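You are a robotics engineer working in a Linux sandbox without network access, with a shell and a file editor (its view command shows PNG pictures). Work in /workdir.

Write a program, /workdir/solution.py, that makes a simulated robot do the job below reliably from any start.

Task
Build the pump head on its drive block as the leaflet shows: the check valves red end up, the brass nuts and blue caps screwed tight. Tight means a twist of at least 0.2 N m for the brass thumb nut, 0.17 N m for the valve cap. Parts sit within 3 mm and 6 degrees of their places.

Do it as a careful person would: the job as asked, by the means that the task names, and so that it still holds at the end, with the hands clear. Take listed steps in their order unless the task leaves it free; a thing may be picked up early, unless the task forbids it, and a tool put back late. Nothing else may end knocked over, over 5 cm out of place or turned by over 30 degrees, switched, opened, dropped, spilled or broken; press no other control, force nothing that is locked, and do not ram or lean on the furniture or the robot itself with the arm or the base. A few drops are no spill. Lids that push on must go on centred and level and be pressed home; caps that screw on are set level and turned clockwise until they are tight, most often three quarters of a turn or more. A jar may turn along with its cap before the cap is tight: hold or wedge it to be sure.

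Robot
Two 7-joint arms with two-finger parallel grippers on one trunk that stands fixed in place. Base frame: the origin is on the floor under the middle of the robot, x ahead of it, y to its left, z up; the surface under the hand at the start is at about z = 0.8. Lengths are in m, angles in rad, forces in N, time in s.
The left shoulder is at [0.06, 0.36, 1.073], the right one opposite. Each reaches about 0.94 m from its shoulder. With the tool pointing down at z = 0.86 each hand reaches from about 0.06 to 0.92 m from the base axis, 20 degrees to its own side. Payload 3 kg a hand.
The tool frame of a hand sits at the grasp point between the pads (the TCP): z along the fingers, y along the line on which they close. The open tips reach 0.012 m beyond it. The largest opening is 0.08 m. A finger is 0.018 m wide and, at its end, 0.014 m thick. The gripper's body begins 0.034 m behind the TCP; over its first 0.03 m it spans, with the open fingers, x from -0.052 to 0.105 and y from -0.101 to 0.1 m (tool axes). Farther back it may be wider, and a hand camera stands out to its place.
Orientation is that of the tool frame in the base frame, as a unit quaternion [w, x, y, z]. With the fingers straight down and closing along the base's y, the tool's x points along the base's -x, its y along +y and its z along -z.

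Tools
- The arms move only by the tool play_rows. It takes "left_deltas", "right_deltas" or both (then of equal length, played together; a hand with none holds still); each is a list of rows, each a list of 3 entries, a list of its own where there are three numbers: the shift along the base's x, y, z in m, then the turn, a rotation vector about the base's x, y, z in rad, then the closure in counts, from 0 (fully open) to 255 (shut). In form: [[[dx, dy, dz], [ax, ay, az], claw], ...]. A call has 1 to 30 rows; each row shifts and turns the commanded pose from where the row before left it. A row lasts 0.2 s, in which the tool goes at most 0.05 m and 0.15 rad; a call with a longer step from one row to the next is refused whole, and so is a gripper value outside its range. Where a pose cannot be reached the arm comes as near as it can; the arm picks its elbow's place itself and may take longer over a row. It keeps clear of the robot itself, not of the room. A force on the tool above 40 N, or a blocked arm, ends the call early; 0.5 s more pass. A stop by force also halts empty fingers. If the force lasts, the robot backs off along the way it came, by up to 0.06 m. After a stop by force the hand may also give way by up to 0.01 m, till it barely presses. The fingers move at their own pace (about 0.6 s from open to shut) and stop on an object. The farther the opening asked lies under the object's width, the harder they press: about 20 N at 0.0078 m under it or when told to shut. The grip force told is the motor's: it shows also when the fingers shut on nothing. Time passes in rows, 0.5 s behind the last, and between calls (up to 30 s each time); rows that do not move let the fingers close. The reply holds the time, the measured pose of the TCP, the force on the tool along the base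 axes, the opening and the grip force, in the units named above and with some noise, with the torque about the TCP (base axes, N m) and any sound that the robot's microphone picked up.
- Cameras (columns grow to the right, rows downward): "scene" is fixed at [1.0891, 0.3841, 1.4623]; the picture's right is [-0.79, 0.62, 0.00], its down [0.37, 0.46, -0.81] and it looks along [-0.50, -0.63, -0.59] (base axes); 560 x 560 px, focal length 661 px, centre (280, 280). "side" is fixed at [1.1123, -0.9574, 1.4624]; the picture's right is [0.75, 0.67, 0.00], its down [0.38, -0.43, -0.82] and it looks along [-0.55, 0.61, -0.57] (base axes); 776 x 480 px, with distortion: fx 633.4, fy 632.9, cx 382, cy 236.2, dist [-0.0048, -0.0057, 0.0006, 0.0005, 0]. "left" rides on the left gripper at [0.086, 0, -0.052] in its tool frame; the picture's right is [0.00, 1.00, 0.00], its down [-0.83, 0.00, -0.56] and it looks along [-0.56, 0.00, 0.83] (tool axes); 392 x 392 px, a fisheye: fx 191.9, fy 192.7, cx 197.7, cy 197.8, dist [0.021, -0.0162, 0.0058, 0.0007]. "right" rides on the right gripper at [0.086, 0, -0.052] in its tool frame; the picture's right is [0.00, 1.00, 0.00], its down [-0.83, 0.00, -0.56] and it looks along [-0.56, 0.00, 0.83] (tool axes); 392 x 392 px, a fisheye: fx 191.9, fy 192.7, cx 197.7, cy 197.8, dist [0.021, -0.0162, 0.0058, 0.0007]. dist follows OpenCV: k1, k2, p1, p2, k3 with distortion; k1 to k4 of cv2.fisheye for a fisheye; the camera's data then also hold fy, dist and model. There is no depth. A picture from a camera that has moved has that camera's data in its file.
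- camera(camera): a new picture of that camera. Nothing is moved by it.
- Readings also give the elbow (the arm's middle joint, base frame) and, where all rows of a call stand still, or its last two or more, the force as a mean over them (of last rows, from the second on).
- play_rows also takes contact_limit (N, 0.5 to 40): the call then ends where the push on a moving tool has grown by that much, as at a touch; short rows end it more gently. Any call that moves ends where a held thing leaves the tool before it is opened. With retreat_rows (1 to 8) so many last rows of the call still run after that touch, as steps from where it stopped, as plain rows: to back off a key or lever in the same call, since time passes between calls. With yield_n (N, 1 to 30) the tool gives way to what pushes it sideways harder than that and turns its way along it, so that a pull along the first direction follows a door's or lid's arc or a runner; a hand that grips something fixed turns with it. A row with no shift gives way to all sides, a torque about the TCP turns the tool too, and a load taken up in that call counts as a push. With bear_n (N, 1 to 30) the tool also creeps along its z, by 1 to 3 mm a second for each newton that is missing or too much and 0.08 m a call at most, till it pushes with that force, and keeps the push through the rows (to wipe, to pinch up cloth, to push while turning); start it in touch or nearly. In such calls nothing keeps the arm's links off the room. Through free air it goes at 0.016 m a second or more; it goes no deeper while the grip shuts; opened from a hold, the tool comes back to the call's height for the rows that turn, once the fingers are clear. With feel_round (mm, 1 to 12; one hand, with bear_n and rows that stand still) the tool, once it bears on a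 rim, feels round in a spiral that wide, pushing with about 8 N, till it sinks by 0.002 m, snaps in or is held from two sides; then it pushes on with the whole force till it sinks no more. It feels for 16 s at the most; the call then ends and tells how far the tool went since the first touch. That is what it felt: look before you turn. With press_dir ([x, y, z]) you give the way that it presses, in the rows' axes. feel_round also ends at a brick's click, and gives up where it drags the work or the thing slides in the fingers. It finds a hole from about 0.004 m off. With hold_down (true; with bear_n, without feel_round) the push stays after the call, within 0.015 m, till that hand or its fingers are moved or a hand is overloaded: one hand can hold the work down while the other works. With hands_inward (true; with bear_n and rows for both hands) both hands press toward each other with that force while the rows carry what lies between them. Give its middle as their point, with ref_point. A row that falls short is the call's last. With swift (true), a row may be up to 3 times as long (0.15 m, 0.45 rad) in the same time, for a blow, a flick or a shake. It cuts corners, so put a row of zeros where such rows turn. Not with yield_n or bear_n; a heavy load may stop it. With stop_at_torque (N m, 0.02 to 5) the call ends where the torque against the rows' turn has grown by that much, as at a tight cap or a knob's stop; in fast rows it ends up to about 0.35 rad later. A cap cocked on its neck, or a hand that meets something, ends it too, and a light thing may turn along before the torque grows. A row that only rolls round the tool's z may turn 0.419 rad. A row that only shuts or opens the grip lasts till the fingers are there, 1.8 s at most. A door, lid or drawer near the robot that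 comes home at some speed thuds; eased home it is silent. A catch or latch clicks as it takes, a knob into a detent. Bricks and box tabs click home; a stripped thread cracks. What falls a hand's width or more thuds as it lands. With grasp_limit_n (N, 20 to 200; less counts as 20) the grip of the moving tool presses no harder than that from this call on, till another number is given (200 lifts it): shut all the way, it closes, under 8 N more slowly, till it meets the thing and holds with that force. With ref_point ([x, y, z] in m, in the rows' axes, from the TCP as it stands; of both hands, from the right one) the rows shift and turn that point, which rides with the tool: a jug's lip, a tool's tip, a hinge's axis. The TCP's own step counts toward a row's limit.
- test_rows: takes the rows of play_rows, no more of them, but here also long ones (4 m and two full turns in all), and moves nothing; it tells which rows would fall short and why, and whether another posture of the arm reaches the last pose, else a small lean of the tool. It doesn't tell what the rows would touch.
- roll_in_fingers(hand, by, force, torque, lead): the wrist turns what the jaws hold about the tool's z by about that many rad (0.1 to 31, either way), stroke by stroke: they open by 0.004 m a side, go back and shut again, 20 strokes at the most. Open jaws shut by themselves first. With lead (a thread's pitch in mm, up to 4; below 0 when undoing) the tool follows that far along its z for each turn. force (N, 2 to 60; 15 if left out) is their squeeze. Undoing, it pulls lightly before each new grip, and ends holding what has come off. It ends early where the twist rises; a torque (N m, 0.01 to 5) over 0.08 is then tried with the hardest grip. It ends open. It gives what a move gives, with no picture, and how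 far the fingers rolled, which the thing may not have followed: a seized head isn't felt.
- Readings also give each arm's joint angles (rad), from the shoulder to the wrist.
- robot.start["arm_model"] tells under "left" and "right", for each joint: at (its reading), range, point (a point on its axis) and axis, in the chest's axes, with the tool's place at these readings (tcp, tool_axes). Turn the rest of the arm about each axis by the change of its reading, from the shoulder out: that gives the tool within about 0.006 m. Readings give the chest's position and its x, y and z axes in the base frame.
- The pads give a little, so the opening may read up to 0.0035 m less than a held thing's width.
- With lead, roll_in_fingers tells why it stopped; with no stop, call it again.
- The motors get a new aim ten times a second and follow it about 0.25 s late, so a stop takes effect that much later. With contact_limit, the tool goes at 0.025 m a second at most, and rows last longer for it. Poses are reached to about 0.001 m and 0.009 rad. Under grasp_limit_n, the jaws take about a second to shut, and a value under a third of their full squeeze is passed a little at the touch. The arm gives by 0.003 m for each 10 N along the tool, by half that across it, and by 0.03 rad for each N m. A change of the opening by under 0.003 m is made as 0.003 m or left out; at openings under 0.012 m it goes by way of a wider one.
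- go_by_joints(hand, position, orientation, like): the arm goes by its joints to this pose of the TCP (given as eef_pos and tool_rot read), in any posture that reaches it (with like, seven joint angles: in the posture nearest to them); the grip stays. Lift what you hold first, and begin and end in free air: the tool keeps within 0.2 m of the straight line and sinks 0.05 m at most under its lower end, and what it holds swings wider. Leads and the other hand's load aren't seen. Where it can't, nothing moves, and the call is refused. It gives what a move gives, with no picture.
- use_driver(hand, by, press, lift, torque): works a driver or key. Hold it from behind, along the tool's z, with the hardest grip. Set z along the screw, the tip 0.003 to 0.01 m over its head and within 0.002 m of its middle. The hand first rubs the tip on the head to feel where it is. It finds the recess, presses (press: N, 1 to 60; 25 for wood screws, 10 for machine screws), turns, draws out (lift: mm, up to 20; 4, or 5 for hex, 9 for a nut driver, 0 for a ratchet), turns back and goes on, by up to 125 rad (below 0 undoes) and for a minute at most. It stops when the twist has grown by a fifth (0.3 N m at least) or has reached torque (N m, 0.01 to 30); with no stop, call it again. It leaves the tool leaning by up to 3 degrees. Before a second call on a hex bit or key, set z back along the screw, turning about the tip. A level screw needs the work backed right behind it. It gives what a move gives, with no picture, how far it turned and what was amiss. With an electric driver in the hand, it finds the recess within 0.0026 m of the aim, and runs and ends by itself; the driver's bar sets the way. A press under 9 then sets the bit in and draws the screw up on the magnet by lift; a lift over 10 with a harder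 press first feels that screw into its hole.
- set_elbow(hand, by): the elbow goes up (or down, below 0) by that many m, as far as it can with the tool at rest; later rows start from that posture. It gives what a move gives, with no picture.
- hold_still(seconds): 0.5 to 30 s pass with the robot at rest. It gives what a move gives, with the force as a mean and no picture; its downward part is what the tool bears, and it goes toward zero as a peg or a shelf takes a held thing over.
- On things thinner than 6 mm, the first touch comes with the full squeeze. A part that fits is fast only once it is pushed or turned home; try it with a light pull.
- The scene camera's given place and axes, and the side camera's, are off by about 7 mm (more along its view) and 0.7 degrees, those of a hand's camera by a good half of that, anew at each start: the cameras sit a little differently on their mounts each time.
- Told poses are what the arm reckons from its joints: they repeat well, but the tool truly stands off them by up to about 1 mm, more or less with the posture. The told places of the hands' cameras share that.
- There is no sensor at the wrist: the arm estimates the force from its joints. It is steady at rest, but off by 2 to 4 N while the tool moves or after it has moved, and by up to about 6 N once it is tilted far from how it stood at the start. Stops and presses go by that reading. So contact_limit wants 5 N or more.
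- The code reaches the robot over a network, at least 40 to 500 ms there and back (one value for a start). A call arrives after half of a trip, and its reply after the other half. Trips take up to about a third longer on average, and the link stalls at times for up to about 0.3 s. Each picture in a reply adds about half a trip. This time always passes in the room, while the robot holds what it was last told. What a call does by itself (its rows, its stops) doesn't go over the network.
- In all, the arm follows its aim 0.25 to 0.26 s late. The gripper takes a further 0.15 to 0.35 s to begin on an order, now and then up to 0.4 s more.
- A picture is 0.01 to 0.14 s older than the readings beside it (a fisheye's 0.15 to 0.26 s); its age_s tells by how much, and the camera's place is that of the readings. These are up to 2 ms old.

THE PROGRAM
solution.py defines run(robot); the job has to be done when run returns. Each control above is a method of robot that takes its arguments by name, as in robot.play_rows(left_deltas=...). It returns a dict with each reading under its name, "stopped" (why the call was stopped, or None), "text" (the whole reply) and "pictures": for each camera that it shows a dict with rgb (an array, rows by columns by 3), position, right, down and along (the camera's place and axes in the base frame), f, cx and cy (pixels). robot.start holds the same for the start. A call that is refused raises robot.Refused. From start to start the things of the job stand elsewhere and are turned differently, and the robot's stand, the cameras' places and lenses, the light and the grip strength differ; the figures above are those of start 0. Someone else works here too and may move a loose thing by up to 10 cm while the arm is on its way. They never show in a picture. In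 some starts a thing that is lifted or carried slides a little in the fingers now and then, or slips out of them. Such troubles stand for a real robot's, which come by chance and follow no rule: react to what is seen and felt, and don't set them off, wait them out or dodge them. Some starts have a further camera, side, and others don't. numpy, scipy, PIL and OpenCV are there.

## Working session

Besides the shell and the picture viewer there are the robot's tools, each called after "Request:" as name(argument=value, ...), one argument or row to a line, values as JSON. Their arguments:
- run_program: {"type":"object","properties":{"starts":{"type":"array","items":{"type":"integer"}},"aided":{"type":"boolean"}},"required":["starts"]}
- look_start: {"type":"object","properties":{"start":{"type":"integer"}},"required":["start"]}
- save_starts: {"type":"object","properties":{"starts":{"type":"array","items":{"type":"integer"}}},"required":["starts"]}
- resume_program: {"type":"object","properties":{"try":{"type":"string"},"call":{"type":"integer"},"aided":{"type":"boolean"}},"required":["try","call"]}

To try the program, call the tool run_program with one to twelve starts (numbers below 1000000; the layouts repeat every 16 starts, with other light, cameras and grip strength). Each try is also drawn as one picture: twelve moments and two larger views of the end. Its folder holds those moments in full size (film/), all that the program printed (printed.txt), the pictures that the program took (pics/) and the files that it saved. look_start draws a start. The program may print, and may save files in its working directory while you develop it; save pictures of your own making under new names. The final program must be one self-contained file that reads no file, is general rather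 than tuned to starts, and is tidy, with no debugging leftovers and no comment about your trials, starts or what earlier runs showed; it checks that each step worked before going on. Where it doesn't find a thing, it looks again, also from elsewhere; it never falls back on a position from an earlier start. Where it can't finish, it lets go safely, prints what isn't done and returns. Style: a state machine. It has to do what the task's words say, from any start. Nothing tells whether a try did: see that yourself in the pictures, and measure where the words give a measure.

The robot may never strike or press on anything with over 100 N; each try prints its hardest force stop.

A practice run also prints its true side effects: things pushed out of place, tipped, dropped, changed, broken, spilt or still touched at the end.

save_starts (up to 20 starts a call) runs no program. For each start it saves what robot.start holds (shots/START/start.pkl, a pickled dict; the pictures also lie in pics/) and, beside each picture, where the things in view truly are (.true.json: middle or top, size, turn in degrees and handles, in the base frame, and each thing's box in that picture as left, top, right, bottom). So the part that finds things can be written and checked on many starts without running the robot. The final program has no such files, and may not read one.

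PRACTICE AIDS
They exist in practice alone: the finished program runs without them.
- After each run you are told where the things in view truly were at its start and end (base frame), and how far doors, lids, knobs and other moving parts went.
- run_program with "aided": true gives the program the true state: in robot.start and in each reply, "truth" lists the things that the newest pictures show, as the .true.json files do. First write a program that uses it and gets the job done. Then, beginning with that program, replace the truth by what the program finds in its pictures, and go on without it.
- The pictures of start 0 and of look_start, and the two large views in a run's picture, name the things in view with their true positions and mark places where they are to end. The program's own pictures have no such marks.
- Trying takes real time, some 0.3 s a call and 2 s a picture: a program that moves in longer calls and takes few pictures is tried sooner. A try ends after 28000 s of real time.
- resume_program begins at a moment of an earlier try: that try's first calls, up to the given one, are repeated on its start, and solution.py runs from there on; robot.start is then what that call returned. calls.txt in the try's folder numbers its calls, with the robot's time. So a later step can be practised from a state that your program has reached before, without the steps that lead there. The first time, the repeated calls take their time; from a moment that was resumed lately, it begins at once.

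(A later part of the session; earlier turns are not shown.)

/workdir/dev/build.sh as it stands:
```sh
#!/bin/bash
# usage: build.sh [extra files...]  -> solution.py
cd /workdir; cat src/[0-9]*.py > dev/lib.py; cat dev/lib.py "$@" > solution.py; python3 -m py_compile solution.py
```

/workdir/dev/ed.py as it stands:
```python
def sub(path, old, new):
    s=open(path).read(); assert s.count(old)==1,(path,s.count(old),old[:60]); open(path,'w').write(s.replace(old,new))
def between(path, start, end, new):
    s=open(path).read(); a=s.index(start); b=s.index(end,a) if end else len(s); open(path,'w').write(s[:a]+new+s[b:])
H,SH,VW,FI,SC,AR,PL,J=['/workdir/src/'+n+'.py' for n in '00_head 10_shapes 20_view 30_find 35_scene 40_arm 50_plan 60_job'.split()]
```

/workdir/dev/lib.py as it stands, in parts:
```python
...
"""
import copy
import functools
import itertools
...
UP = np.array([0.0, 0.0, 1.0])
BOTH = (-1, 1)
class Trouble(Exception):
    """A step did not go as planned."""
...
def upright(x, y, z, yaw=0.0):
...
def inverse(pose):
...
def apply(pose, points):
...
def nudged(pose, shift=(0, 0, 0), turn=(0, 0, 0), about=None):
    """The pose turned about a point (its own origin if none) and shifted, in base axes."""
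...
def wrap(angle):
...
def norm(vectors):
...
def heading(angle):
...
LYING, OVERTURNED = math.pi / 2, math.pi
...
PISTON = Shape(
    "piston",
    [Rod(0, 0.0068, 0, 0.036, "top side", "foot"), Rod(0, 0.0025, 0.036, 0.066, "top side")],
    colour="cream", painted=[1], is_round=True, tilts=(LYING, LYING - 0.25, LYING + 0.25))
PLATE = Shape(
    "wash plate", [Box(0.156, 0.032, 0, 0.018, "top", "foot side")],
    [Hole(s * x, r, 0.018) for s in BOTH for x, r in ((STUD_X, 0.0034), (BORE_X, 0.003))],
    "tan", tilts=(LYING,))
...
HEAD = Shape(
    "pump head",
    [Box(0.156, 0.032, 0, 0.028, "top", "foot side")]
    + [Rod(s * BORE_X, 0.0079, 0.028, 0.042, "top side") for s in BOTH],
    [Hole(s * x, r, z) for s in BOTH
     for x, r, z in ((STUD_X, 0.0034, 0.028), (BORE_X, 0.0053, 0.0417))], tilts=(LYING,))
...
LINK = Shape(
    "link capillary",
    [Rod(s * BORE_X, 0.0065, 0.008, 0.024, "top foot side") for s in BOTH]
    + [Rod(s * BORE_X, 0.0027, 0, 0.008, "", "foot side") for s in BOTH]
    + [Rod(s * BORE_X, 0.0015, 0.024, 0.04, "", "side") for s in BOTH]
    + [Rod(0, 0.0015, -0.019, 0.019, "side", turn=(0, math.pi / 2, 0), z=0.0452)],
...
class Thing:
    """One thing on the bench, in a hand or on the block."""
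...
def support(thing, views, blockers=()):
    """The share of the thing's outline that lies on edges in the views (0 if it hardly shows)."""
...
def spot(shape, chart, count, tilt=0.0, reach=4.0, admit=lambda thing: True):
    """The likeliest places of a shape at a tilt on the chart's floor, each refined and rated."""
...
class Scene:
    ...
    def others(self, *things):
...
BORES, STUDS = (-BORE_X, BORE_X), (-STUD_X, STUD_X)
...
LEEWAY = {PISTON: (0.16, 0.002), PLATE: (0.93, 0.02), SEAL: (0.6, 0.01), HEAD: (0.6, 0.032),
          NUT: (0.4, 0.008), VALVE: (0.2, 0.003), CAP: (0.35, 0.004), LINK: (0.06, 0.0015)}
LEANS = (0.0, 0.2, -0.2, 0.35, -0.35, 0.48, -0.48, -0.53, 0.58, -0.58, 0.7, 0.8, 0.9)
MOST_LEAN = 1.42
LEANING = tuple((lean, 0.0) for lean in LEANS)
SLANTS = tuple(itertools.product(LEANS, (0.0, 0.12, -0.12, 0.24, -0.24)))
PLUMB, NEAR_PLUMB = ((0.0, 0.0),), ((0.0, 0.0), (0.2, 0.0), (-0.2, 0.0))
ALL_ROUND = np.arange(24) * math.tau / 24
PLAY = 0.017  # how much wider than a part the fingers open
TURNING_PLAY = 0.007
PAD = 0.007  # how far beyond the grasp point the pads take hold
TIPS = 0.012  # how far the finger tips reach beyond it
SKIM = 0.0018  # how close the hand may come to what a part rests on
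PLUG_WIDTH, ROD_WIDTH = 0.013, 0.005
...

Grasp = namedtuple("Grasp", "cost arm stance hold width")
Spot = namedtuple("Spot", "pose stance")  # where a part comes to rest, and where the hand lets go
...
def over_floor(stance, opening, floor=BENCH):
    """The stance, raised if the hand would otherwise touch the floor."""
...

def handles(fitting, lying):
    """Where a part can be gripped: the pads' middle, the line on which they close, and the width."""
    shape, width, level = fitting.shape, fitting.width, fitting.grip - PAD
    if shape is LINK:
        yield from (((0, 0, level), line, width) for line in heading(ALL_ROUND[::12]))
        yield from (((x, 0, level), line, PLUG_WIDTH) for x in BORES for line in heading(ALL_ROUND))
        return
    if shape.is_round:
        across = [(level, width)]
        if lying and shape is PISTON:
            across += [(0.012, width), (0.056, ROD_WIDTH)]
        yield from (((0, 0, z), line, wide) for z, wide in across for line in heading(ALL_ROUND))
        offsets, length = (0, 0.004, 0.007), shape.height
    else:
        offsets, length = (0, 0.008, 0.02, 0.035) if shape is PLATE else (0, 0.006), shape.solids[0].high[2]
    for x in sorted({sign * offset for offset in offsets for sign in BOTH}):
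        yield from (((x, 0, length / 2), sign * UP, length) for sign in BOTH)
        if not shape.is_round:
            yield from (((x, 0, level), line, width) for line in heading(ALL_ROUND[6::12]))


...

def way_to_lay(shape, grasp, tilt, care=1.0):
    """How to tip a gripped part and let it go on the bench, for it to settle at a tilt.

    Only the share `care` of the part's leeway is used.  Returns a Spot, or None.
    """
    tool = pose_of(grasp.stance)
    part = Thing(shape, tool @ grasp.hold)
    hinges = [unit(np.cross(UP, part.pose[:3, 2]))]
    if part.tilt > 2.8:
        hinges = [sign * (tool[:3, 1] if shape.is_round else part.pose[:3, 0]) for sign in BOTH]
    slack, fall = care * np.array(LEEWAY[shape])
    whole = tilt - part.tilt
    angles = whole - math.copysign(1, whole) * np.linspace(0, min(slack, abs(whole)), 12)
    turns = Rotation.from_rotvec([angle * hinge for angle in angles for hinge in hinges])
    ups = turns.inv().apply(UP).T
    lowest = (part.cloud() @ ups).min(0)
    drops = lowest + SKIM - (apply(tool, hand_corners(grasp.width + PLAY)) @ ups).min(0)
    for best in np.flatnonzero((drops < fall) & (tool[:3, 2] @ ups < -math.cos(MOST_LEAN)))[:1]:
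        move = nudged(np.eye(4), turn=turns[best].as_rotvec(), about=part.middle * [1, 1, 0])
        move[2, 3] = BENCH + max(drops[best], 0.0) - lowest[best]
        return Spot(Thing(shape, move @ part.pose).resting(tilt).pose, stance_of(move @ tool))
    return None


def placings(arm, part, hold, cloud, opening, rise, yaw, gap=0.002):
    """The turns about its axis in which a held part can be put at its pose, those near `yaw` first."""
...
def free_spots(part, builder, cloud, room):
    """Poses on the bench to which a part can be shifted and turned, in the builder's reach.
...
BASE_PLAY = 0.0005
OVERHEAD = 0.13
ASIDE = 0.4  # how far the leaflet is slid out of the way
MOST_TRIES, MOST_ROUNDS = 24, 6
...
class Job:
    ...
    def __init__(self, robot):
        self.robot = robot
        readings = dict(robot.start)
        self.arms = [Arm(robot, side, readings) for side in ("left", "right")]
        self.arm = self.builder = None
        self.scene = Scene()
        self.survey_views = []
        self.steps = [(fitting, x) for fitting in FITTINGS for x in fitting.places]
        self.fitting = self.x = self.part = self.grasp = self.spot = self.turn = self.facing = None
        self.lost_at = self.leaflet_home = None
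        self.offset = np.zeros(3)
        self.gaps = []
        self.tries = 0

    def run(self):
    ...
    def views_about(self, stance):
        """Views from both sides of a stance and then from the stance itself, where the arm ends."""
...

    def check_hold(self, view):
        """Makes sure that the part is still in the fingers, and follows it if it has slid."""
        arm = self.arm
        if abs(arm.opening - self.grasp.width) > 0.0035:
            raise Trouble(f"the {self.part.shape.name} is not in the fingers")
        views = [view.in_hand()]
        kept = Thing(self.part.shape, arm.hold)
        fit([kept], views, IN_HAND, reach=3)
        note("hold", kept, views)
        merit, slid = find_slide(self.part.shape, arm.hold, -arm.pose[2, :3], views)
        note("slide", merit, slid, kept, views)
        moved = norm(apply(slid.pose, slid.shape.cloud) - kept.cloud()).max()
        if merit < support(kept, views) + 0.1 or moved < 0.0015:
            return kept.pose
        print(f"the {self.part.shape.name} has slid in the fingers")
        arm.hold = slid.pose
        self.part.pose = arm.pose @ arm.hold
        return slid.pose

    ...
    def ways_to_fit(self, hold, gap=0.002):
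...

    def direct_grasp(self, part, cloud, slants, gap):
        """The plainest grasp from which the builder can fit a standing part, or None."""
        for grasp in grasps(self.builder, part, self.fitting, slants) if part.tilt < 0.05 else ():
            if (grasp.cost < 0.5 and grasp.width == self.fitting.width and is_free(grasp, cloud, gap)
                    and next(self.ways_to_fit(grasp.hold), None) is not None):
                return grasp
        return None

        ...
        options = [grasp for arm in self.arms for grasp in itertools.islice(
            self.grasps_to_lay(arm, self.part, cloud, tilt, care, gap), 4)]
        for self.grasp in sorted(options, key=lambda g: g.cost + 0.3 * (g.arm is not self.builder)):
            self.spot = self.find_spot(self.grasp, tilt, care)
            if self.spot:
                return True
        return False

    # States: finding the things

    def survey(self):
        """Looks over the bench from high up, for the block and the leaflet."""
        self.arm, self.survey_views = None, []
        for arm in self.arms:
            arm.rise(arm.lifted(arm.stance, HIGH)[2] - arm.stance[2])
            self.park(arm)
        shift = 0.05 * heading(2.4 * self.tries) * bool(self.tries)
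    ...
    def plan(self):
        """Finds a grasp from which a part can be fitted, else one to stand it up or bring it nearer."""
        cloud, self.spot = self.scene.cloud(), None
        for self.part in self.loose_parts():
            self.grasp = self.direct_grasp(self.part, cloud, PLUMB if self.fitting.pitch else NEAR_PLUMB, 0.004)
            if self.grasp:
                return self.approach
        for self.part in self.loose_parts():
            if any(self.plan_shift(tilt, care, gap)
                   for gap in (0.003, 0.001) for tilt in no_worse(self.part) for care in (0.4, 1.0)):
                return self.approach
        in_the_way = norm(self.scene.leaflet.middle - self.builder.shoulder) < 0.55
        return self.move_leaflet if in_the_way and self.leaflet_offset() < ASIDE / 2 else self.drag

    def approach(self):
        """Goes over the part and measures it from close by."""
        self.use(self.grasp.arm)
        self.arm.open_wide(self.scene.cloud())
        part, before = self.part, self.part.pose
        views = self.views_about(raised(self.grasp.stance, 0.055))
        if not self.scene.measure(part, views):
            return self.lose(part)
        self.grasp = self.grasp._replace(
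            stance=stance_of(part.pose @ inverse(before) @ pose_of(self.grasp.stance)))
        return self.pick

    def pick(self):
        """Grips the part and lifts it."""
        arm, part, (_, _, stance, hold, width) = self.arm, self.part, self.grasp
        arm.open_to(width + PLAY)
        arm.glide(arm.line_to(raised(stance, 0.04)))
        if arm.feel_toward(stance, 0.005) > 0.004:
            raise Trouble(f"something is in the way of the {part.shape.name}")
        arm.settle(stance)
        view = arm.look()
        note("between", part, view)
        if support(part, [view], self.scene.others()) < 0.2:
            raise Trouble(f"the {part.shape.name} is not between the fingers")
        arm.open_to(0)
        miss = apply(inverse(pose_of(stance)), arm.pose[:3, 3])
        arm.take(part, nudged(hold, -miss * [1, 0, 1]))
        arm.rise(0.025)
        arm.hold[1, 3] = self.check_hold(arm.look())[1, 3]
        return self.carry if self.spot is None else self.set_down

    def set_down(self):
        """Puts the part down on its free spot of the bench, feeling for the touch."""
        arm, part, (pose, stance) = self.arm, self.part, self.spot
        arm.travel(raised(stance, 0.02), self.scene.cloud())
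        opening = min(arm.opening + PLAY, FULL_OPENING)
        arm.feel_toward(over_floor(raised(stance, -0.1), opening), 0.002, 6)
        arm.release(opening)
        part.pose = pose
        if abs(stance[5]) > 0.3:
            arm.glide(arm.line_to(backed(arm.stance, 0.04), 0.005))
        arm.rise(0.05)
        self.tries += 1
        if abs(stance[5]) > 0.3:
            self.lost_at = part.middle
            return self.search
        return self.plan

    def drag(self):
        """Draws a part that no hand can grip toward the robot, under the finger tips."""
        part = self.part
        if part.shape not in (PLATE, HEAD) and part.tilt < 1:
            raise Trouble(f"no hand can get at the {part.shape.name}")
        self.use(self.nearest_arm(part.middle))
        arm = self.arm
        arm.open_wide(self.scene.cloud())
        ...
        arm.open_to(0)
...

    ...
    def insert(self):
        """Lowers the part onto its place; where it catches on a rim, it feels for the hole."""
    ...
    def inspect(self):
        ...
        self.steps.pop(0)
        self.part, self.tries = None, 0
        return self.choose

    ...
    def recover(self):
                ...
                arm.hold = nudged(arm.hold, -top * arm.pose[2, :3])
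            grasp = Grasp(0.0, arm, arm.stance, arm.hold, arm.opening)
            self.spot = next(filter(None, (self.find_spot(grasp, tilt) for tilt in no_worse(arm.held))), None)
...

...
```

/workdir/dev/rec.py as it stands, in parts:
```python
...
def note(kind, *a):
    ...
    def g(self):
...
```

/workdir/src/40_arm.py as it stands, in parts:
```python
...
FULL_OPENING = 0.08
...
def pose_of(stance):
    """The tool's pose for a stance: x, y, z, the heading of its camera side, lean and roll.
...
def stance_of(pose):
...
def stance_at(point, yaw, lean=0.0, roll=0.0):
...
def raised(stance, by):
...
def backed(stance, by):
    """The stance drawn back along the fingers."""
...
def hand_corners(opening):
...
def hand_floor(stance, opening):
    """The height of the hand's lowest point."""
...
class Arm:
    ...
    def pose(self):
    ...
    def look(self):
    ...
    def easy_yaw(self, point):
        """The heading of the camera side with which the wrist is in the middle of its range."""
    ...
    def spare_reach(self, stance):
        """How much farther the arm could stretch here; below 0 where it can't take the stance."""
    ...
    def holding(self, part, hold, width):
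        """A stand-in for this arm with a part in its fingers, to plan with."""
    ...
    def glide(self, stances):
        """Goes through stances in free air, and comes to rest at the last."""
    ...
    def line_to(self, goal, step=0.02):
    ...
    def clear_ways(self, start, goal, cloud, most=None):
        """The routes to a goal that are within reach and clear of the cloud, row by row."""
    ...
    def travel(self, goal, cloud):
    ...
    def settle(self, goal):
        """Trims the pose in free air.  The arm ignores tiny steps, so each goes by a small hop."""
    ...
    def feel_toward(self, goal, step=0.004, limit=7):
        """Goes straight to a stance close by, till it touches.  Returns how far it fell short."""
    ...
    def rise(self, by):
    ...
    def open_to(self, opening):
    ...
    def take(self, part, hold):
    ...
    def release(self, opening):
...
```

```bash
cd /workdir && export OMP_NUM_THREADS=1 && python3 - <<'E'
import sys; sys.path.insert(0,'dev')
from ed import *
sub(PL,"LINK: (0.06, 0.0015)}","LINK: (0.09, 0.002)}")
sub(PL,"""PLAY = 0.017  # how much wider than a part the fingers open
TURNING_PLAY = 0.007
""","""PLAY = 0.017  # how much wider than a part the fingers open
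SNUG_PLAY = 0.007
""")
sub(PL,'''"cost arm stance hold width")''','''"cost arm stance hold width opening")''')
between(PL,"def handles(","def way_to_lay(",'''def handles(fitting, tilt):
    """Where a part can be gripped: the pads' middle, the line on which they close, and the width."""
    shape, width, level = fitting.shape, fitting.width, fitting.grip - PAD
    lines = heading(ALL_ROUND)
    if shape is LINK:
        yield from (((0, 0, z), line, width) for z in (level, level + 0.004) for line in lines[::12])
        yield from (((x, 0, level), line, PLUG_WIDTH) for x in BORES for line in lines)
        return
    across = [(shape.height - level if tilt > 2.8 else level, width)]
    if shape is PISTON and tilt > 0.6:
        across += [(0.012, width), (0.056, ROD_WIDTH)]
    yield from (((0, 0, z), line, wide) for z, wide in across
                for line in (lines if shape.is_round else lines[6::12]))
    length = shape.height if shape.is_round else shape.solids[0].high[2]
    yield from (((0, 0, length / 2), sign * UP, length) for sign in BOTH)


def grasps(arm, part, fitting, slants, snug=False):
    """The ways in which an arm can reach for a part and grip it, the plainest first.

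    A grasp that is rolled tips the part as the pads close on it.  For a `snug` one the fingers
    open less widely, and may take the part with one side of their pads.
    """
    easy, floor, lying = arm.easy_yaw(part.middle), part.floor, abs(part.pose[2, 2]) < 0.8
    offsets = OFF_CENTRE.get(part.shape, (0, 0.003, 0.006) if snug else (0,))
    offsets = {sign * offset for offset in offsets for sign in BOTH}
    options = []
    for point, line, width in handles(fitting, part.tilt):
        line = part.pose[:3, :3] @ line
        if abs(line[2]) < 0.1:
            yaw = math.atan2(line[1], line[0]) + math.pi / 2
            cost = 15 * math.dist(point, (0, 0, fitting.grip - PAD)) + 0.08 * abs(wrap(yaw - easy))
            options += [(cost + 15 * abs(offset) + max(lean, -1.5 * lean) + 5 * abs(roll),
                         point, offset, yaw, lean, roll, width) for lean, roll in slants for offset in offsets]
    for cost, point, offset, yaw, lean, roll, width in sorted(options):
        point = apply(part.pose, point) + offset * heading(yaw)
        opening = min(width + (SNUG_PLAY if snug else PLAY), FULL_OPENING)
        stance = over_floor(backed(stance_at(point, yaw, lean, roll), PAD), opening, floor)
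        tool = pose_of(stance)
        tips = apply(tool, [(x, 0, TIPS) for x in (-0.009, 0.009)])[:, 2].min()
        if tips < (point[2] - 0.002 if lying else floor + part.shape.height - 0.004):
            if roll:
                tool = nudged(tool, turn=-roll * tool[:3, 0], about=apply(tool, (0, 0, PAD)))
            yield Grasp(cost, arm, stance, inverse(tool) @ part.pose, width, opening)


def is_free(grasp, cloud, gap):
    """Whether the arm can come down into a grasp, with so much to spare."""
    arm, stance = grasp.arm, grasp.stance
    if arm.spare_reach(stance) < gap or arm.spare_reach(raised(stance, 0.07)) < gap:
        return False
    cloud = cloud[cloud[:, 2] > hand_floor(stance, grasp.opening) - SKIM + 0.0005]
    return all(arm.room(raised(stance, by), cloud, grasp.opening, False) > gap
               for by in (0, 0.02, 0.04, 0.06))


''')
sub(PL,"hand_corners(grasp.width + PLAY)","hand_corners(grasp.opening)")
sub(PL,"MOST_LEAN = 1.42\n","""OFF_CENTRE = {PLATE: (0, 0.008, 0.02, 0.035), HEAD: (0, 0.006, 0.012)}  # where else pads may take them
MOST_LEAN = 1.42
""")
s=open(J).read().replace("TURNING_PLAY","SNUG_PLAY"); open(J,'w').write(s)
between(J,"    def direct_grasp(","    # States: finding the things",'''    def has_failed(self, stance):
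        """Whether the hand has already failed to get into much the same stance."""
        return any(norm(stance[:3] - other[:3]) < 0.05 and norm(wrap(stance[3:] - other[3:])) < 0.1
                   for other in self.failures)

    def direct_grasp(self, part, cloud, slants, gap):
        """The plainest grasp from which the builder can fit a standing part, or None."""
        for grasp in grasps(self.builder, part, self.fitting, slants) if part.tilt < 0.05 else ():
            if (grasp.cost < 0.5 and grasp.width == self.fitting.width and not self.has_failed(grasp.stance)
                    and is_free(grasp, cloud, gap) and next(self.ways_to_fit(grasp.hold), None) is not None):
                return grasp
        return None

    def grasps_to_lay(self, arm, part, cloud, tilt, care, gap):
        """The free grasps from which an arm can lay a part on the bench at a tilt."""
        options = grasps(arm, part, self.fitting, SLANTS if part.tilt < 0.05 else LEANING, gap < ROOMY)
        return (grasp for grasp in options if not self.has_failed(grasp.stance)
                and way_to_lay(part.shape, grasp, tilt, care) and is_free(grasp, cloud, gap))

    def is_handy(self, part, cloud):
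        """Whether the builder could fit a part from its pose, or else raise it by a quarter turn."""
        if part.tilt < 0.05:
            return self.direct_grasp(part, cloud, PLUMB, 0.01) is not None
        tilt = LYING if part.tilt > 2.8 else 0.0
        return any(self.grasps_to_lay(self.builder, part, cloud, tilt, 1.0, 0.01))

    def find_spot(self, grasp, tilt, care=1.0):
        """A handy spot of the bench to which a grasp can bring the part, at a tilt; or None."""
        shape, cloud = self.fitting.shape, self.scene.cloud(self.part)
        way = way_to_lay(shape, grasp, tilt, care)
        if way is None:
            return None
        arm, hold = grasp.arm.holding(self.part, grasp.hold, grasp.width), inverse(pose_of(way.stance)) @ way.pose
        room = 0.07 if tilt == 0 and abs(way.stance[4]) < 0.6 else 0.12
        free = itertools.islice(free_spots(Thing(shape, way.pose), self.builder, cloud, room), 400)
        poses = (pose @ upright(0, 0, 0, turn) for pose in free for turn in itertools.islice(
            placings(arm, Thing(shape, pose), hold, cloud, grasp.width + PLAY, 0.07, grasp.stance[3], 0.008), 1))
        spots = (Spot(pose, stance_of(pose @ inverse(hold))) for pose in itertools.islice(poses, 150))
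        handy = (spot for spot in spots
                 if not self.has_failed(spot.stance) and self.is_handy(Thing(shape, spot.pose), cloud))
        return next((spot for spot in itertools.islice(handy, 0, 40, 4)
                     if next(arm.clear_ways(grasp.stance, spot.stance, cloud, 12), None)), None)

    def plan_shift(self, tilt, care, gap):
        """Looks for a grasp and a spot with which to lay the part down at a tilt.  Tells if it found them."""
        cloud = self.scene.cloud()
        options = [grasp for arm in self.arms for grasp in itertools.islice(
            self.grasps_to_lay(arm, self.part, cloud, tilt, care, gap), 4)]
        for self.grasp in sorted(options, key=lambda g: g.cost + 0.3 * (g.arm is not self.builder)):
            self.spot = self.find_spot(self.grasp, tilt, care)
            if self.spot:
                return True
        return False

''')
sub(J,"for gap in (0.003, 0.001) for tilt","for gap in (ROOMY, SNUG) for tilt")
sub(J,"OVERHEAD = 0.13\n","ROOMY, SNUG = 0.003, 0.0008  # gaps between the fingers and the things near a part\nOVERHEAD = 0.13\n")
sub(J,"""        self.gaps = []
        self.tries = 0
""","""        self.gaps, self.failures = [], []
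        self.tries = 0
""")
sub(J,"""        self.part, self.tries = None, 0
""","""        self.part, self.failures, self.tries = None, [], 0
""")
sub(J,"""        part, before = self.part, self.part.pose
        views = self.views_about(raised(self.grasp.stance, 0.055))
""","""        part, before = self.part, self.part.pose
        with self.trying(self.grasp.stance):
            views = self.views_about(raised(self.grasp.stance, 0.055))
""")
between(J,"    def pick(self):","    def drag(self):",'''    def pick(self):
        """Grips the part and lifts it."""
        arm, part, (_, _, stance, hold, width, opening) = self.arm, self.part, self.grasp
        with self.trying(stance):
            arm.open_to(opening)
            arm.glide(arm.line_to(raised(stance, 0.04)))
            unloaded = arm.push
            if arm.feel_toward(stance, 0.005) > 0.004:
                raise Trouble(f"something is in the way of the {part.shape.name}")
            arm.settle(stance)
            if arm.push > unloaded + 6:
                arm.rise(0.002)
            view = arm.look()
            note("between", part, view)
            if support(part, [view], self.scene.others()) < 0.2:
                raise Trouble(f"the {part.shape.name} is not between the fingers")
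            arm.open_to(0)
            if not self.has_width():
                raise Trouble(f"the fingers did not shut on the {part.shape.name}")
        miss = apply(inverse(pose_of(stance)), arm.pose[:3, 3])
        arm.take(part, nudged(hold, -miss * [1, 0, 1]))
        arm.rise(0.025)
        arm.hold[1, 3] = self.check_hold(arm.look())[1, 3]
        return self.carry if self.spot is None else self.set_down

    def set_down(self):
        """Puts the part down on its free spot of the bench, feeling for the touch."""
        arm, part, (pose, stance) = self.arm, self.part, self.spot
        with self.trying(stance):
            arm.travel(raised(stance, 0.02), self.scene.cloud())
        opening = min(arm.opening + PLAY, FULL_OPENING)
        arm.feel_toward(over_floor(raised(stance, -0.1), opening), 0.002, 6)
        arm.release(opening)
        part.pose = pose
        if abs(stance[5]) > 0.3:
            arm.glide(arm.line_to(backed(arm.stance, 0.04), 0.005))
        arm.rise(0.05)
        self.tries += 1
        if abs(stance[5]) > 0.3:
            self.lost_at = part.middle
            return self.search
        return self.plan

''')
sub(J,"""        if abs(arm.opening - self.grasp.width) > 0.0035:
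            raise Trouble(f"the {self.part.shape.name} is not in the fingers")
""","""        if not self.has_width():
            raise Trouble(f"the {self.part.shape.name} is not in the fingers")
""")
sub(J,"""            if abs(arm.opening - self.grasp.width) > 0.0035:
                # It may""","""            if not self.has_width():
                # It may""")
sub(J,"""    def check_hold(self, view):""","""    def has_width(self):
        \"\"\"Whether the fingers stand as far apart as the planned grasp needs.\"\"\"
        return self.arm.grips and abs(self.arm.opening - self.grasp.width) < 0.0035

    def check_hold(self, view):""")
sub(J,"""    def has_failed(self, stance):""","""    @contextlib.contextmanager
    def trying(self, stance):
        \"\"\"Notes a stance as failed, unless the hand gets through with it.\"\"\"
        self.failures.append(stance)
        yield
        self.failures.pop()

    def has_failed(self, stance):""")
sub(J,"Grasp(0.0, arm, arm.stance, arm.hold, arm.opening)","Grasp(0.0, arm, arm.stance, arm.hold, arm.opening, arm.opening + SNUG_PLAY)")
sub(H,"import copy\n","import contextlib\nimport copy\n")
E
dev/build.sh dev/rec.py && (timeout 570 python3 dev/bench.py 0 150 > /tmp/p1.txt 2>&1 & timeout 570 python3 dev/bench.py 1000 150 > /tmp/p2.txt 2>&1; wait; wc -l /tmp/p1.txt /tmp/p2.txt; grep -h -v "^OK" /tmp/p1.txt /tmp/p2.txt | cut -c1-160)
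```

```text
  125 /tmp/p1.txt
   63 /tmp/p2.txt
  188 total
BAD 9 L9 head t1.6 z0 at[ 0.619 -0.418] blk[ 0.214 -0.   ] gap13 270s LEAFLET drag drag STUCK
BAD 31 L15 nut t0.8 z0 at[ 0.918 -0.55 ] blk[ 0.191 -0.102] gap90 0s LEAFLET STUCK
BAD 53 L5 valve t1.6 z15 at[ 0.713 -0.09 ] blk[ 0.04  -0.043] gap5 6s LEAFLET STUCK
BAD 62 L14 head t1.6 z0 at[ 0.624 -0.439] blk[-0.175  0.107] gap4 143s LEAFLET STUCK
BAD 76 L12 nut t0.8 z15 at[ 0.738 -0.197] blk[0.054 0.042] gap5 2s LEAFLET STUCK
BAD 87 L7 valve t1.6 z0 at[ 0.754 -0.173] blk[-0.045 -0.068] gap4 5s LEAFLET STUCK
BAD 1026 L2 valve t1.6 z0 at[ 0.728 -0.276] blk[ 0.032 -0.065] gap4 5s LEAFLET STUCK
BAD 1029 L5 nut t1.6 z15 at[ 0.711 -0.077] blk[ 0.053 -0.041] gap4 7s LEAFLET STUCK
BAD 1032 L8 head t1.6 z0 at[ 0.694 -0.192] blk[ 0.045 -0.102] gap6 3s LEAFLET STUCK
BAD 1052 L12 valve t1.6 z0 at[ 0.741 -0.134] blk[-0.002  0.071] gap5 5s LEAFLET STUCK
BAD 1055 L15 head t1.6 z0 at[ 0.606 -0.276] blk[-0.21   0.008] gap11 443s LEAFLET drag drag STUCK
```

```bash
cd /workdir && ls && ls src dev && wc -l src/* && cat dev/build.sh && cat dev/ed.py
```

```text
__pycache__
dev
old
pics
runs
shots
solution.py
src
start0
v
dev:
aided.py
base.py
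bench.py
blind.py
build.sh
calls.py
corr0.pkl
d1.py
d2.py
d3.py
data.py
dropdata.py
dropper.py
e_cap.py
e_far.py
e_hand.py
e_high.py
e_mech.py
e_noise.py
e_nut.py
e_sem.py
ed.py
f1.py
f2.py
f3.py
f4.py
f5.py
f6.py
fall.py
falls.pkl
far.py
g1.py
h1.py
k1.py
k2.py
keys.py
lib.py
m0.py
mock.py
ortho.py
p1.py
p2.py
plans.py
rec.py
s1.py
s2.py
s3.py
show.py
skip.py
slips.py
t1.py
t2.py
tail.py
top.py
v1.py
z1.py

src:
00_head.py
10_shapes.py
20_view.py
30_find.py
35_scene.py
40_arm.py
50_plan.py
60_job.py
    86 src/00_head.py
   249 src/10_shapes.py
   257 src/20_view.py
   211 src/30_find.py
   181 src/35_scene.py
   403 src/40_arm.py
   243 src/50_plan.py
   691 src/60_job.py
  2321 total
#!/bin/bash
# usage: build.sh [extra files...]  -> solution.py
cd /workdir; cat src/[0-9]*.py > dev/lib.py; cat dev/lib.py "$@" > solution.py; python3 -m py_compile solution.py
def sub(path, old, new):
    s=open(path).read(); assert s.count(old)==1,(path,s.count(old),old[:60]); open(path,'w').write(s.replace(old,new))
def between(path, start, end, new):
    s=open(path).read(); a=s.index(start); b=s.index(end,a) if end else len(s); open(path,'w').write(s[:a]+new+s[b:])
H,SH,VW,FI,SC,AR,PL,J=['/workdir/src/'+n+'.py' for n in '00_head 10_shapes 20_view 30_find 35_scene 40_arm 50_plan 60_job'.split()]
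```

```bash
cd /workdir && cat src/00_head* src/10_shapes*
```

```text
"""Builds the pump head on its drive block, in the order of the leaflet.

The hand cameras find the parts by their colours and outlines, and are calibrated on the
drive block.  A state machine then takes each part through the same stages: locate it, bring
it within easy reach if need be, pick it, fit it, and check the result.
Lengths are in metres, angles in radians, poses are 4 x 4 matrices in the base frame.
"""
import contextlib
import copy
import functools
import itertools
import math
from collections import namedtuple

import cv2
import numpy as np
from scipy.spatial import KDTree
from scipy.spatial.transform import Rotation

BENCH = 0.8
UP = np.array([0.0, 0.0, 1.0])
BOTH = (-1, 1)


class Trouble(Exception):
    """A step did not go as planned."""


# ---------------------------------------------------------------------------- geometry

def frame(shift=(0, 0, 0), turn=(0, 0, 0)):
    pose = np.eye(4)
    pose[:3, :3] = Rotation.from_rotvec(turn).as_matrix()
    pose[:3, 3] = shift
    return pose


def upright(x, y, z, yaw=0.0):
    return frame((x, y, z), (0, 0, yaw))


def inverse(pose):
    return np.linalg.inv(pose)


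def apply(pose, points):
    return np.asarray(points) @ pose[:3, :3].T + pose[:3, 3]


def nudged(pose, shift=(0, 0, 0), turn=(0, 0, 0), about=None):
    """The pose turned about a point (its own origin if none) and shifted, in base axes."""
    about = pose[:3, 3] if about is None else about
    return frame(about + np.asarray(shift), turn) @ frame(-about) @ pose


def turn_between(a, b):
    return Rotation.from_matrix(b[:3, :3] @ a[:3, :3].T).as_rotvec()


def yaw_of(pose):
    return math.atan2(pose[1, 0], pose[0, 0])


def wrap(angle):
    return (angle + math.pi) % math.tau - math.pi


def norm(vectors):
    return np.linalg.norm(vectors, axis=-1)


def unit(vectors):
    return vectors / (norm(vectors)[..., None] + 1e-12)


def grid_of(*axes):
    return np.array(list(itertools.product(*axes)))


def bearing(start, end):
    return math.atan2(end[1] - start[1], end[0] - start[0])


def heading(angle):
    return np.stack([np.cos(angle), np.sin(angle), np.zeros_like(angle, dtype=float)], -1)


# ---------------------------------------------------------------------------- shapes

def ring(radius, z, pitch):
    """Points on a circle, with their tangents and outward normals."""
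    count = max(12, round(math.tau * radius / pitch))
    out = heading(np.arange(count) * math.tau / count)
    return radius * out + z * UP, np.cross(UP, out), out


def segment(a, b, out, pitch):
    """Points on a line, with their tangents and outward normals."""
    count = max(2, round(norm(b - a) / pitch))
    along = (np.arange(count)[:, None] + 0.5) / count
    return a + along * (b - a), np.tile(unit(b - a), (count, 1)), np.tile(out, (count, 1))


def slab(start, step, low, high):
    """Where start + t * step enters and leaves the interval from low to high."""
    step = np.where(np.abs(step) < 1e-9, 1e-9, step)
    a, b = (low - start) / step, (high - start) / step
    return np.minimum(a, b), np.maximum(a, b)


class Solid:
    """A piece of a shape.  `edges` show well from above; `low_edges` show from the side or below."""
    dark = False

    def __init__(self, edges, low_edges, place):
        self.edges, self.low_edges, self.place = edges.split(), low_edges.split(), place

    def shown(self, from_above):
        return self.edges if from_above else self.edges + self.low_edges


class Box(Solid):
    """A box on the z axis of its place.  Its top face may lie by a `crown` over its rounded edges."""

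    def __init__(self, length, width, z0, z1, edges="", low_edges="", place=np.eye(4), pitch=0.004, crown=0.0):
        super().__init__(edges, low_edges, place)
        self.low = np.array([-length / 2, -width / 2, z0])
        self.high = np.array([length / 2, width / 2, z1])
        self.pitch, self.crown = pitch, crown

    def outline(self, eye, from_above):
        edges = self.shown(from_above)
        for out in heading(np.arange(4) * math.pi / 2):
            along = np.cross(UP, out)
            middle, half = out * self.high, along * abs(along @ self.high)
            for name, z in (("top", self.high[2]), ("foot", self.low[2])):
                if name in edges:
                    start, end = (middle + sign * (half - 0.005 * along) + z * UP for sign in BOTH)
                    yield segment(start, end, out, self.pitch)
            if "side" in edges:
                corner = middle + half
                yield segment(corner + self.low * UP, corner + self.high * UP, unit(out + along), self.pitch)

    def hides(self, points, eye, grown):
        enter, leave = slab(points, eye - points, self.low - grown, self.high + grown)
        return np.maximum(enter.max(1), 0) < np.minimum(leave.min(1), 1)

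    def cloud(self):
        low, high = self.low, self.high + self.crown * UP
        grid = grid_of(*map(np.linspace, low, high, np.ceil((high - low) / (2 * self.pitch)).astype(int) + 1))
        return grid[(np.isclose(grid, low) | np.isclose(grid, high)).any(1)]


class Rod(Solid):
    """A cylinder along the z axis of its place."""

    def __init__(self, x, radius, z0, z1, edges="", low_edges="", turn=(0, 0, 0), z=0.0):
        super().__init__(edges, low_edges, frame((x, 0, z), turn))
        self.radius, self.z0, self.z1 = radius, z0, z1

    def outline(self, eye, from_above):
        edges = self.shown(from_above)
        if "top" in edges:
            yield ring(self.radius, self.z1, 0.002)
        if "foot" in edges:
            yield ring(self.radius, self.z0, 0.002)
        away = math.hypot(eye[0], eye[1])
        if "side" in edges and away > 2 * self.radius:
            for sign in BOTH:
                out = heading(math.atan2(eye[1], eye[0]) + sign * math.acos(self.radius / away))
                foot = out * self.radius
                yield segment(foot + self.z0 * UP, foot + self.z1 * UP, out, 0.003)

    def hides(self, points, eye, grown):
        step = eye - points
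        enter, leave = slab(points[:, 2], step[:, 2], self.z0 - grown, self.z1 + grown)
        a = (step[:, :2] ** 2).sum(1) + 1e-12
        b = (step[:, :2] * points[:, :2]).sum(1) / a
        root = b * b - ((points[:, :2] ** 2).sum(1) - (self.radius + grown) ** 2) / a
        half = np.sqrt(np.maximum(root, 0))
        enter = np.maximum(np.maximum(enter, -b - half), 0)
        return (root > 0) & (enter < np.minimum(np.minimum(leave, half - b), 1))

    def cloud(self):
        levels = np.linspace(self.z0, self.z1, math.ceil((self.z1 - self.z0) / 0.008) + 1)
        return np.vstack([ring(self.radius, z, 0.005)[0] for z in levels])


class Hole:
    """The dark mouth of a bore in a face that looks up (or down)."""
    dark = True

    def __init__(self, x, radius, z, facing=1):
        self.radius, self.facing, self.place = radius, facing, frame((x, 0, z))

    def outline(self, eye, _from_above):
        if self.facing * unit(eye)[2] > 0.35:
            yield ring(self.radius, 0.0, 0.0015)


class Shape:
    """A kind of thing: its solids and holes, the colour of its `painted` solids, and the tilts
    (about its x axis) in which it can come to rest after a fall."""

    def __init__(self, name, solids, holes=(), colour=None, painted=None, is_round=False, tilts=()):
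        self.name, self.solids, self.holes = name, list(solids), list(holes)
        self.colour, self.is_round, self.tilts = colour, is_round, (0.0, *tilts)
        self.painted = self.solids if painted is None else [self.solids[i] for i in painted]
        self.cloud = np.vstack([apply(s.place, s.cloud()) for s in self.solids])
        self.low, self.high = self.cloud.min(0), self.cloud.max(0)
        self.middle = (self.low + self.high) / 2
        self.radius = norm(self.cloud - self.middle).max()
        self.height = self.high[2]

    def hides(self, points, eye, grown, solids=None):
        hidden = np.zeros(len(points), bool)
        for solid in self.solids if solids is None else solids:
            into = inverse(solid.place)
            hidden |= solid.hides(apply(into, points), apply(into, eye), grown)
        return hidden

    def outline(self, eye):
        """Edge points seen from `eye`, their tangents and normals, and which rim a hole."""
        found, from_above = [], unit(eye - self.middle)[2] > 0.4
        for piece in self.solids + self.holes:
            turn = piece.place[:3, :3].T
            for points, along, out in piece.outline(apply(inverse(piece.place), eye), from_above):
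                found.append((apply(piece.place, points), along @ turn, out @ turn,
                              np.full(len(points), piece.dark)))
        columns = [np.concatenate(column) for column in zip(*found)]
        shown = ~self.hides(columns[0], eye, -0.0003)
        return [column[shown] for column in columns]

    def laid(self, tilt):
        """The pose at a tilt, with its middle over the origin and its lowest point at no height."""
        pose = frame(turn=(tilt, 0, 0))
        return nudged(pose, -np.append(apply(pose, self.middle)[:2], apply(pose, self.cloud)[:, 2].min()))


BORE_X, STUD_X = 0.025, 0.068
LYING, OVERTURNED = math.pi / 2, math.pi
BLOCK = Shape(
    "drive block",
    [Box(0.2, 0.11, 0, 0.012, "top", crown=0.003), Box(0.16, 0.046, 0.012, 0.05, "top")]
    + [Rod(s * STUD_X, 0.0029, 0.05, 0.105, "side") for s in BOTH],
    [Hole(s * BORE_X, 0.0077, 0.05) for s in BOTH], "green", [0])
PISTON = Shape(
    "piston",
    [Rod(0, 0.0068, 0, 0.036, "top side", "foot"), Rod(0, 0.0025, 0.036, 0.066, "top side")],
    colour="cream", painted=[1], is_round=True, tilts=(LYING, LYING - 0.25, LYING + 0.25))
PLATE = Shape(
    "wash plate", [Box(0.156, 0.032, 0, 0.018, "top", "foot side")],
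    [Hole(s * x, r, 0.018) for s in BOTH for x, r in ((STUD_X, 0.0034), (BORE_X, 0.003))],
    "tan", tilts=(LYING,))
SEAL = Shape(
    "piston seal", [Rod(0, 0.0069, 0, 0.0088, "top foot side")],
    [Hole(0, 0.0028, 0.0088), Hole(0, 0.0028, 0, -1)], "orange", is_round=True, tilts=(LYING,))
HEAD = Shape(
    "pump head",
    [Box(0.156, 0.032, 0, 0.028, "top", "foot side")]
    + [Rod(s * BORE_X, 0.0079, 0.028, 0.042, "top side") for s in BOTH],
    [Hole(s * x, r, z) for s in BOTH
     for x, r, z in ((STUD_X, 0.0034, 0.028), (BORE_X, 0.0053, 0.0417))], tilts=(LYING,))
NUT = Shape(
    "brass thumb nut",
    [Rod(0, 0.0128, 0.005, 0.017, "top side", "foot"), Rod(0, 0.008, 0, 0.005, "", "foot side")],
    [Hole(0, 0.0033, 0.017), Hole(0, 0.0033, 0, -1)], "brass",
    is_round=True, tilts=(0.8, LYING, OVERTURNED))
VALVE = Shape(
    "check valve",
    [Rod(0, 0.0049, 0.016, 0.024, "top foot side"), Rod(0, 0.0049, 0, 0.016, "side", "foot")],
    colour="red", painted=[0], is_round=True, tilts=(LYING, OVERTURNED))
CAP = Shape(
    "valve cap", [Rod(0, 0.0113, 0, 0.026, "top foot side")],
    [Hole(0, 0.0031, 0.0255), Hole(0, 0.009, 0, -1)], "blue", is_round=True, tilts=(LYING, OVERTURNED))
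LINK = Shape(
    "link capillary",
    [Rod(s * BORE_X, 0.0065, 0.008, 0.024, "top foot side") for s in BOTH]
    + [Rod(s * BORE_X, 0.0027, 0, 0.008, "", "foot side") for s in BOTH]
    + [Rod(s * BORE_X, 0.0015, 0.024, 0.04, "", "side") for s in BOTH]
    + [Rod(0, 0.0015, -0.019, 0.019, "side", turn=(0, math.pi / 2, 0), z=0.0452)],
    colour="tan", painted=[0, 1], tilts=(LYING,))
PISTON_HOLDER = Shape(
    "piston holder", [Box(0.189, 0.04, 0, 0.02, "top")],
    [Hole(x, 0.0033, 0.02) for x in (0.025, 0.075)], "white")
VALVE_HOLDER = Shape(
    "valve holder", [Box(0.075, 0.036, 0, 0.015, "top")],
    [Hole(s * 0.02, 0.0056, 0.015) for s in BOTH], "white")
LEAFLET = Shape(
    "leaflet",
    [Box(0.42, 0.298, -0.002, 0, "top", "", frame((0, -0.0215, 0.1345), (math.pi / 3, 0, 0)), 0.008),
     Box(0.42, 0.19, 0, 0.003, "top", pitch=0.01),
     Box(0.26, 0.08, 0, 0.15, place=frame((0, 0.04, 0)), pitch=0.01)],
    colour="white", painted=[0])


class Thing:
    """One thing on the bench, in a hand or on the block."""

    def __init__(self, shape, pose):
        self.shape, self.pose = shape, pose
        self.doubtful = self.held = self.fitted = self.fast = False

    @property
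    def middle(self):
        return apply(self.pose, self.shape.middle)

    @property
    def floor(self):
        return self.cloud()[:, 2].min()

    @property
    def tilt(self):
        return math.acos(np.clip(self.pose[2, 2], -1, 1))

    def cloud(self):
        return apply(self.pose, self.shape.cloud)

    def resting(self, tilt, floor=BENCH):
        """The same thing where it is, turned the shortest way to a tilt and set on a floor."""
        hinge = np.cross(UP, self.pose[:3, 2])
        yaw = math.atan2(hinge[1], hinge[0]) if norm(hinge) > 0.4 else yaw_of(self.pose)
        return Thing(self.shape, upright(*self.middle[:2], floor, yaw) @ self.shape.laid(tilt))

    def contains(self, points):
        local = apply(inverse(self.pose), points)
        return self.shape.hides(local, local + 0.0001, 0.0)

    def hides(self, points, eye, grown=0.0005):
        sight = unit(points - eye)
        if norm(np.cross(sight, self.middle - eye)).min(initial=1.0) > self.shape.radius:
            return np.zeros(len(points), bool)
        into = inverse(self.pose)
        return self.shape.hides(apply(into, points), apply(into, eye), grown)
```

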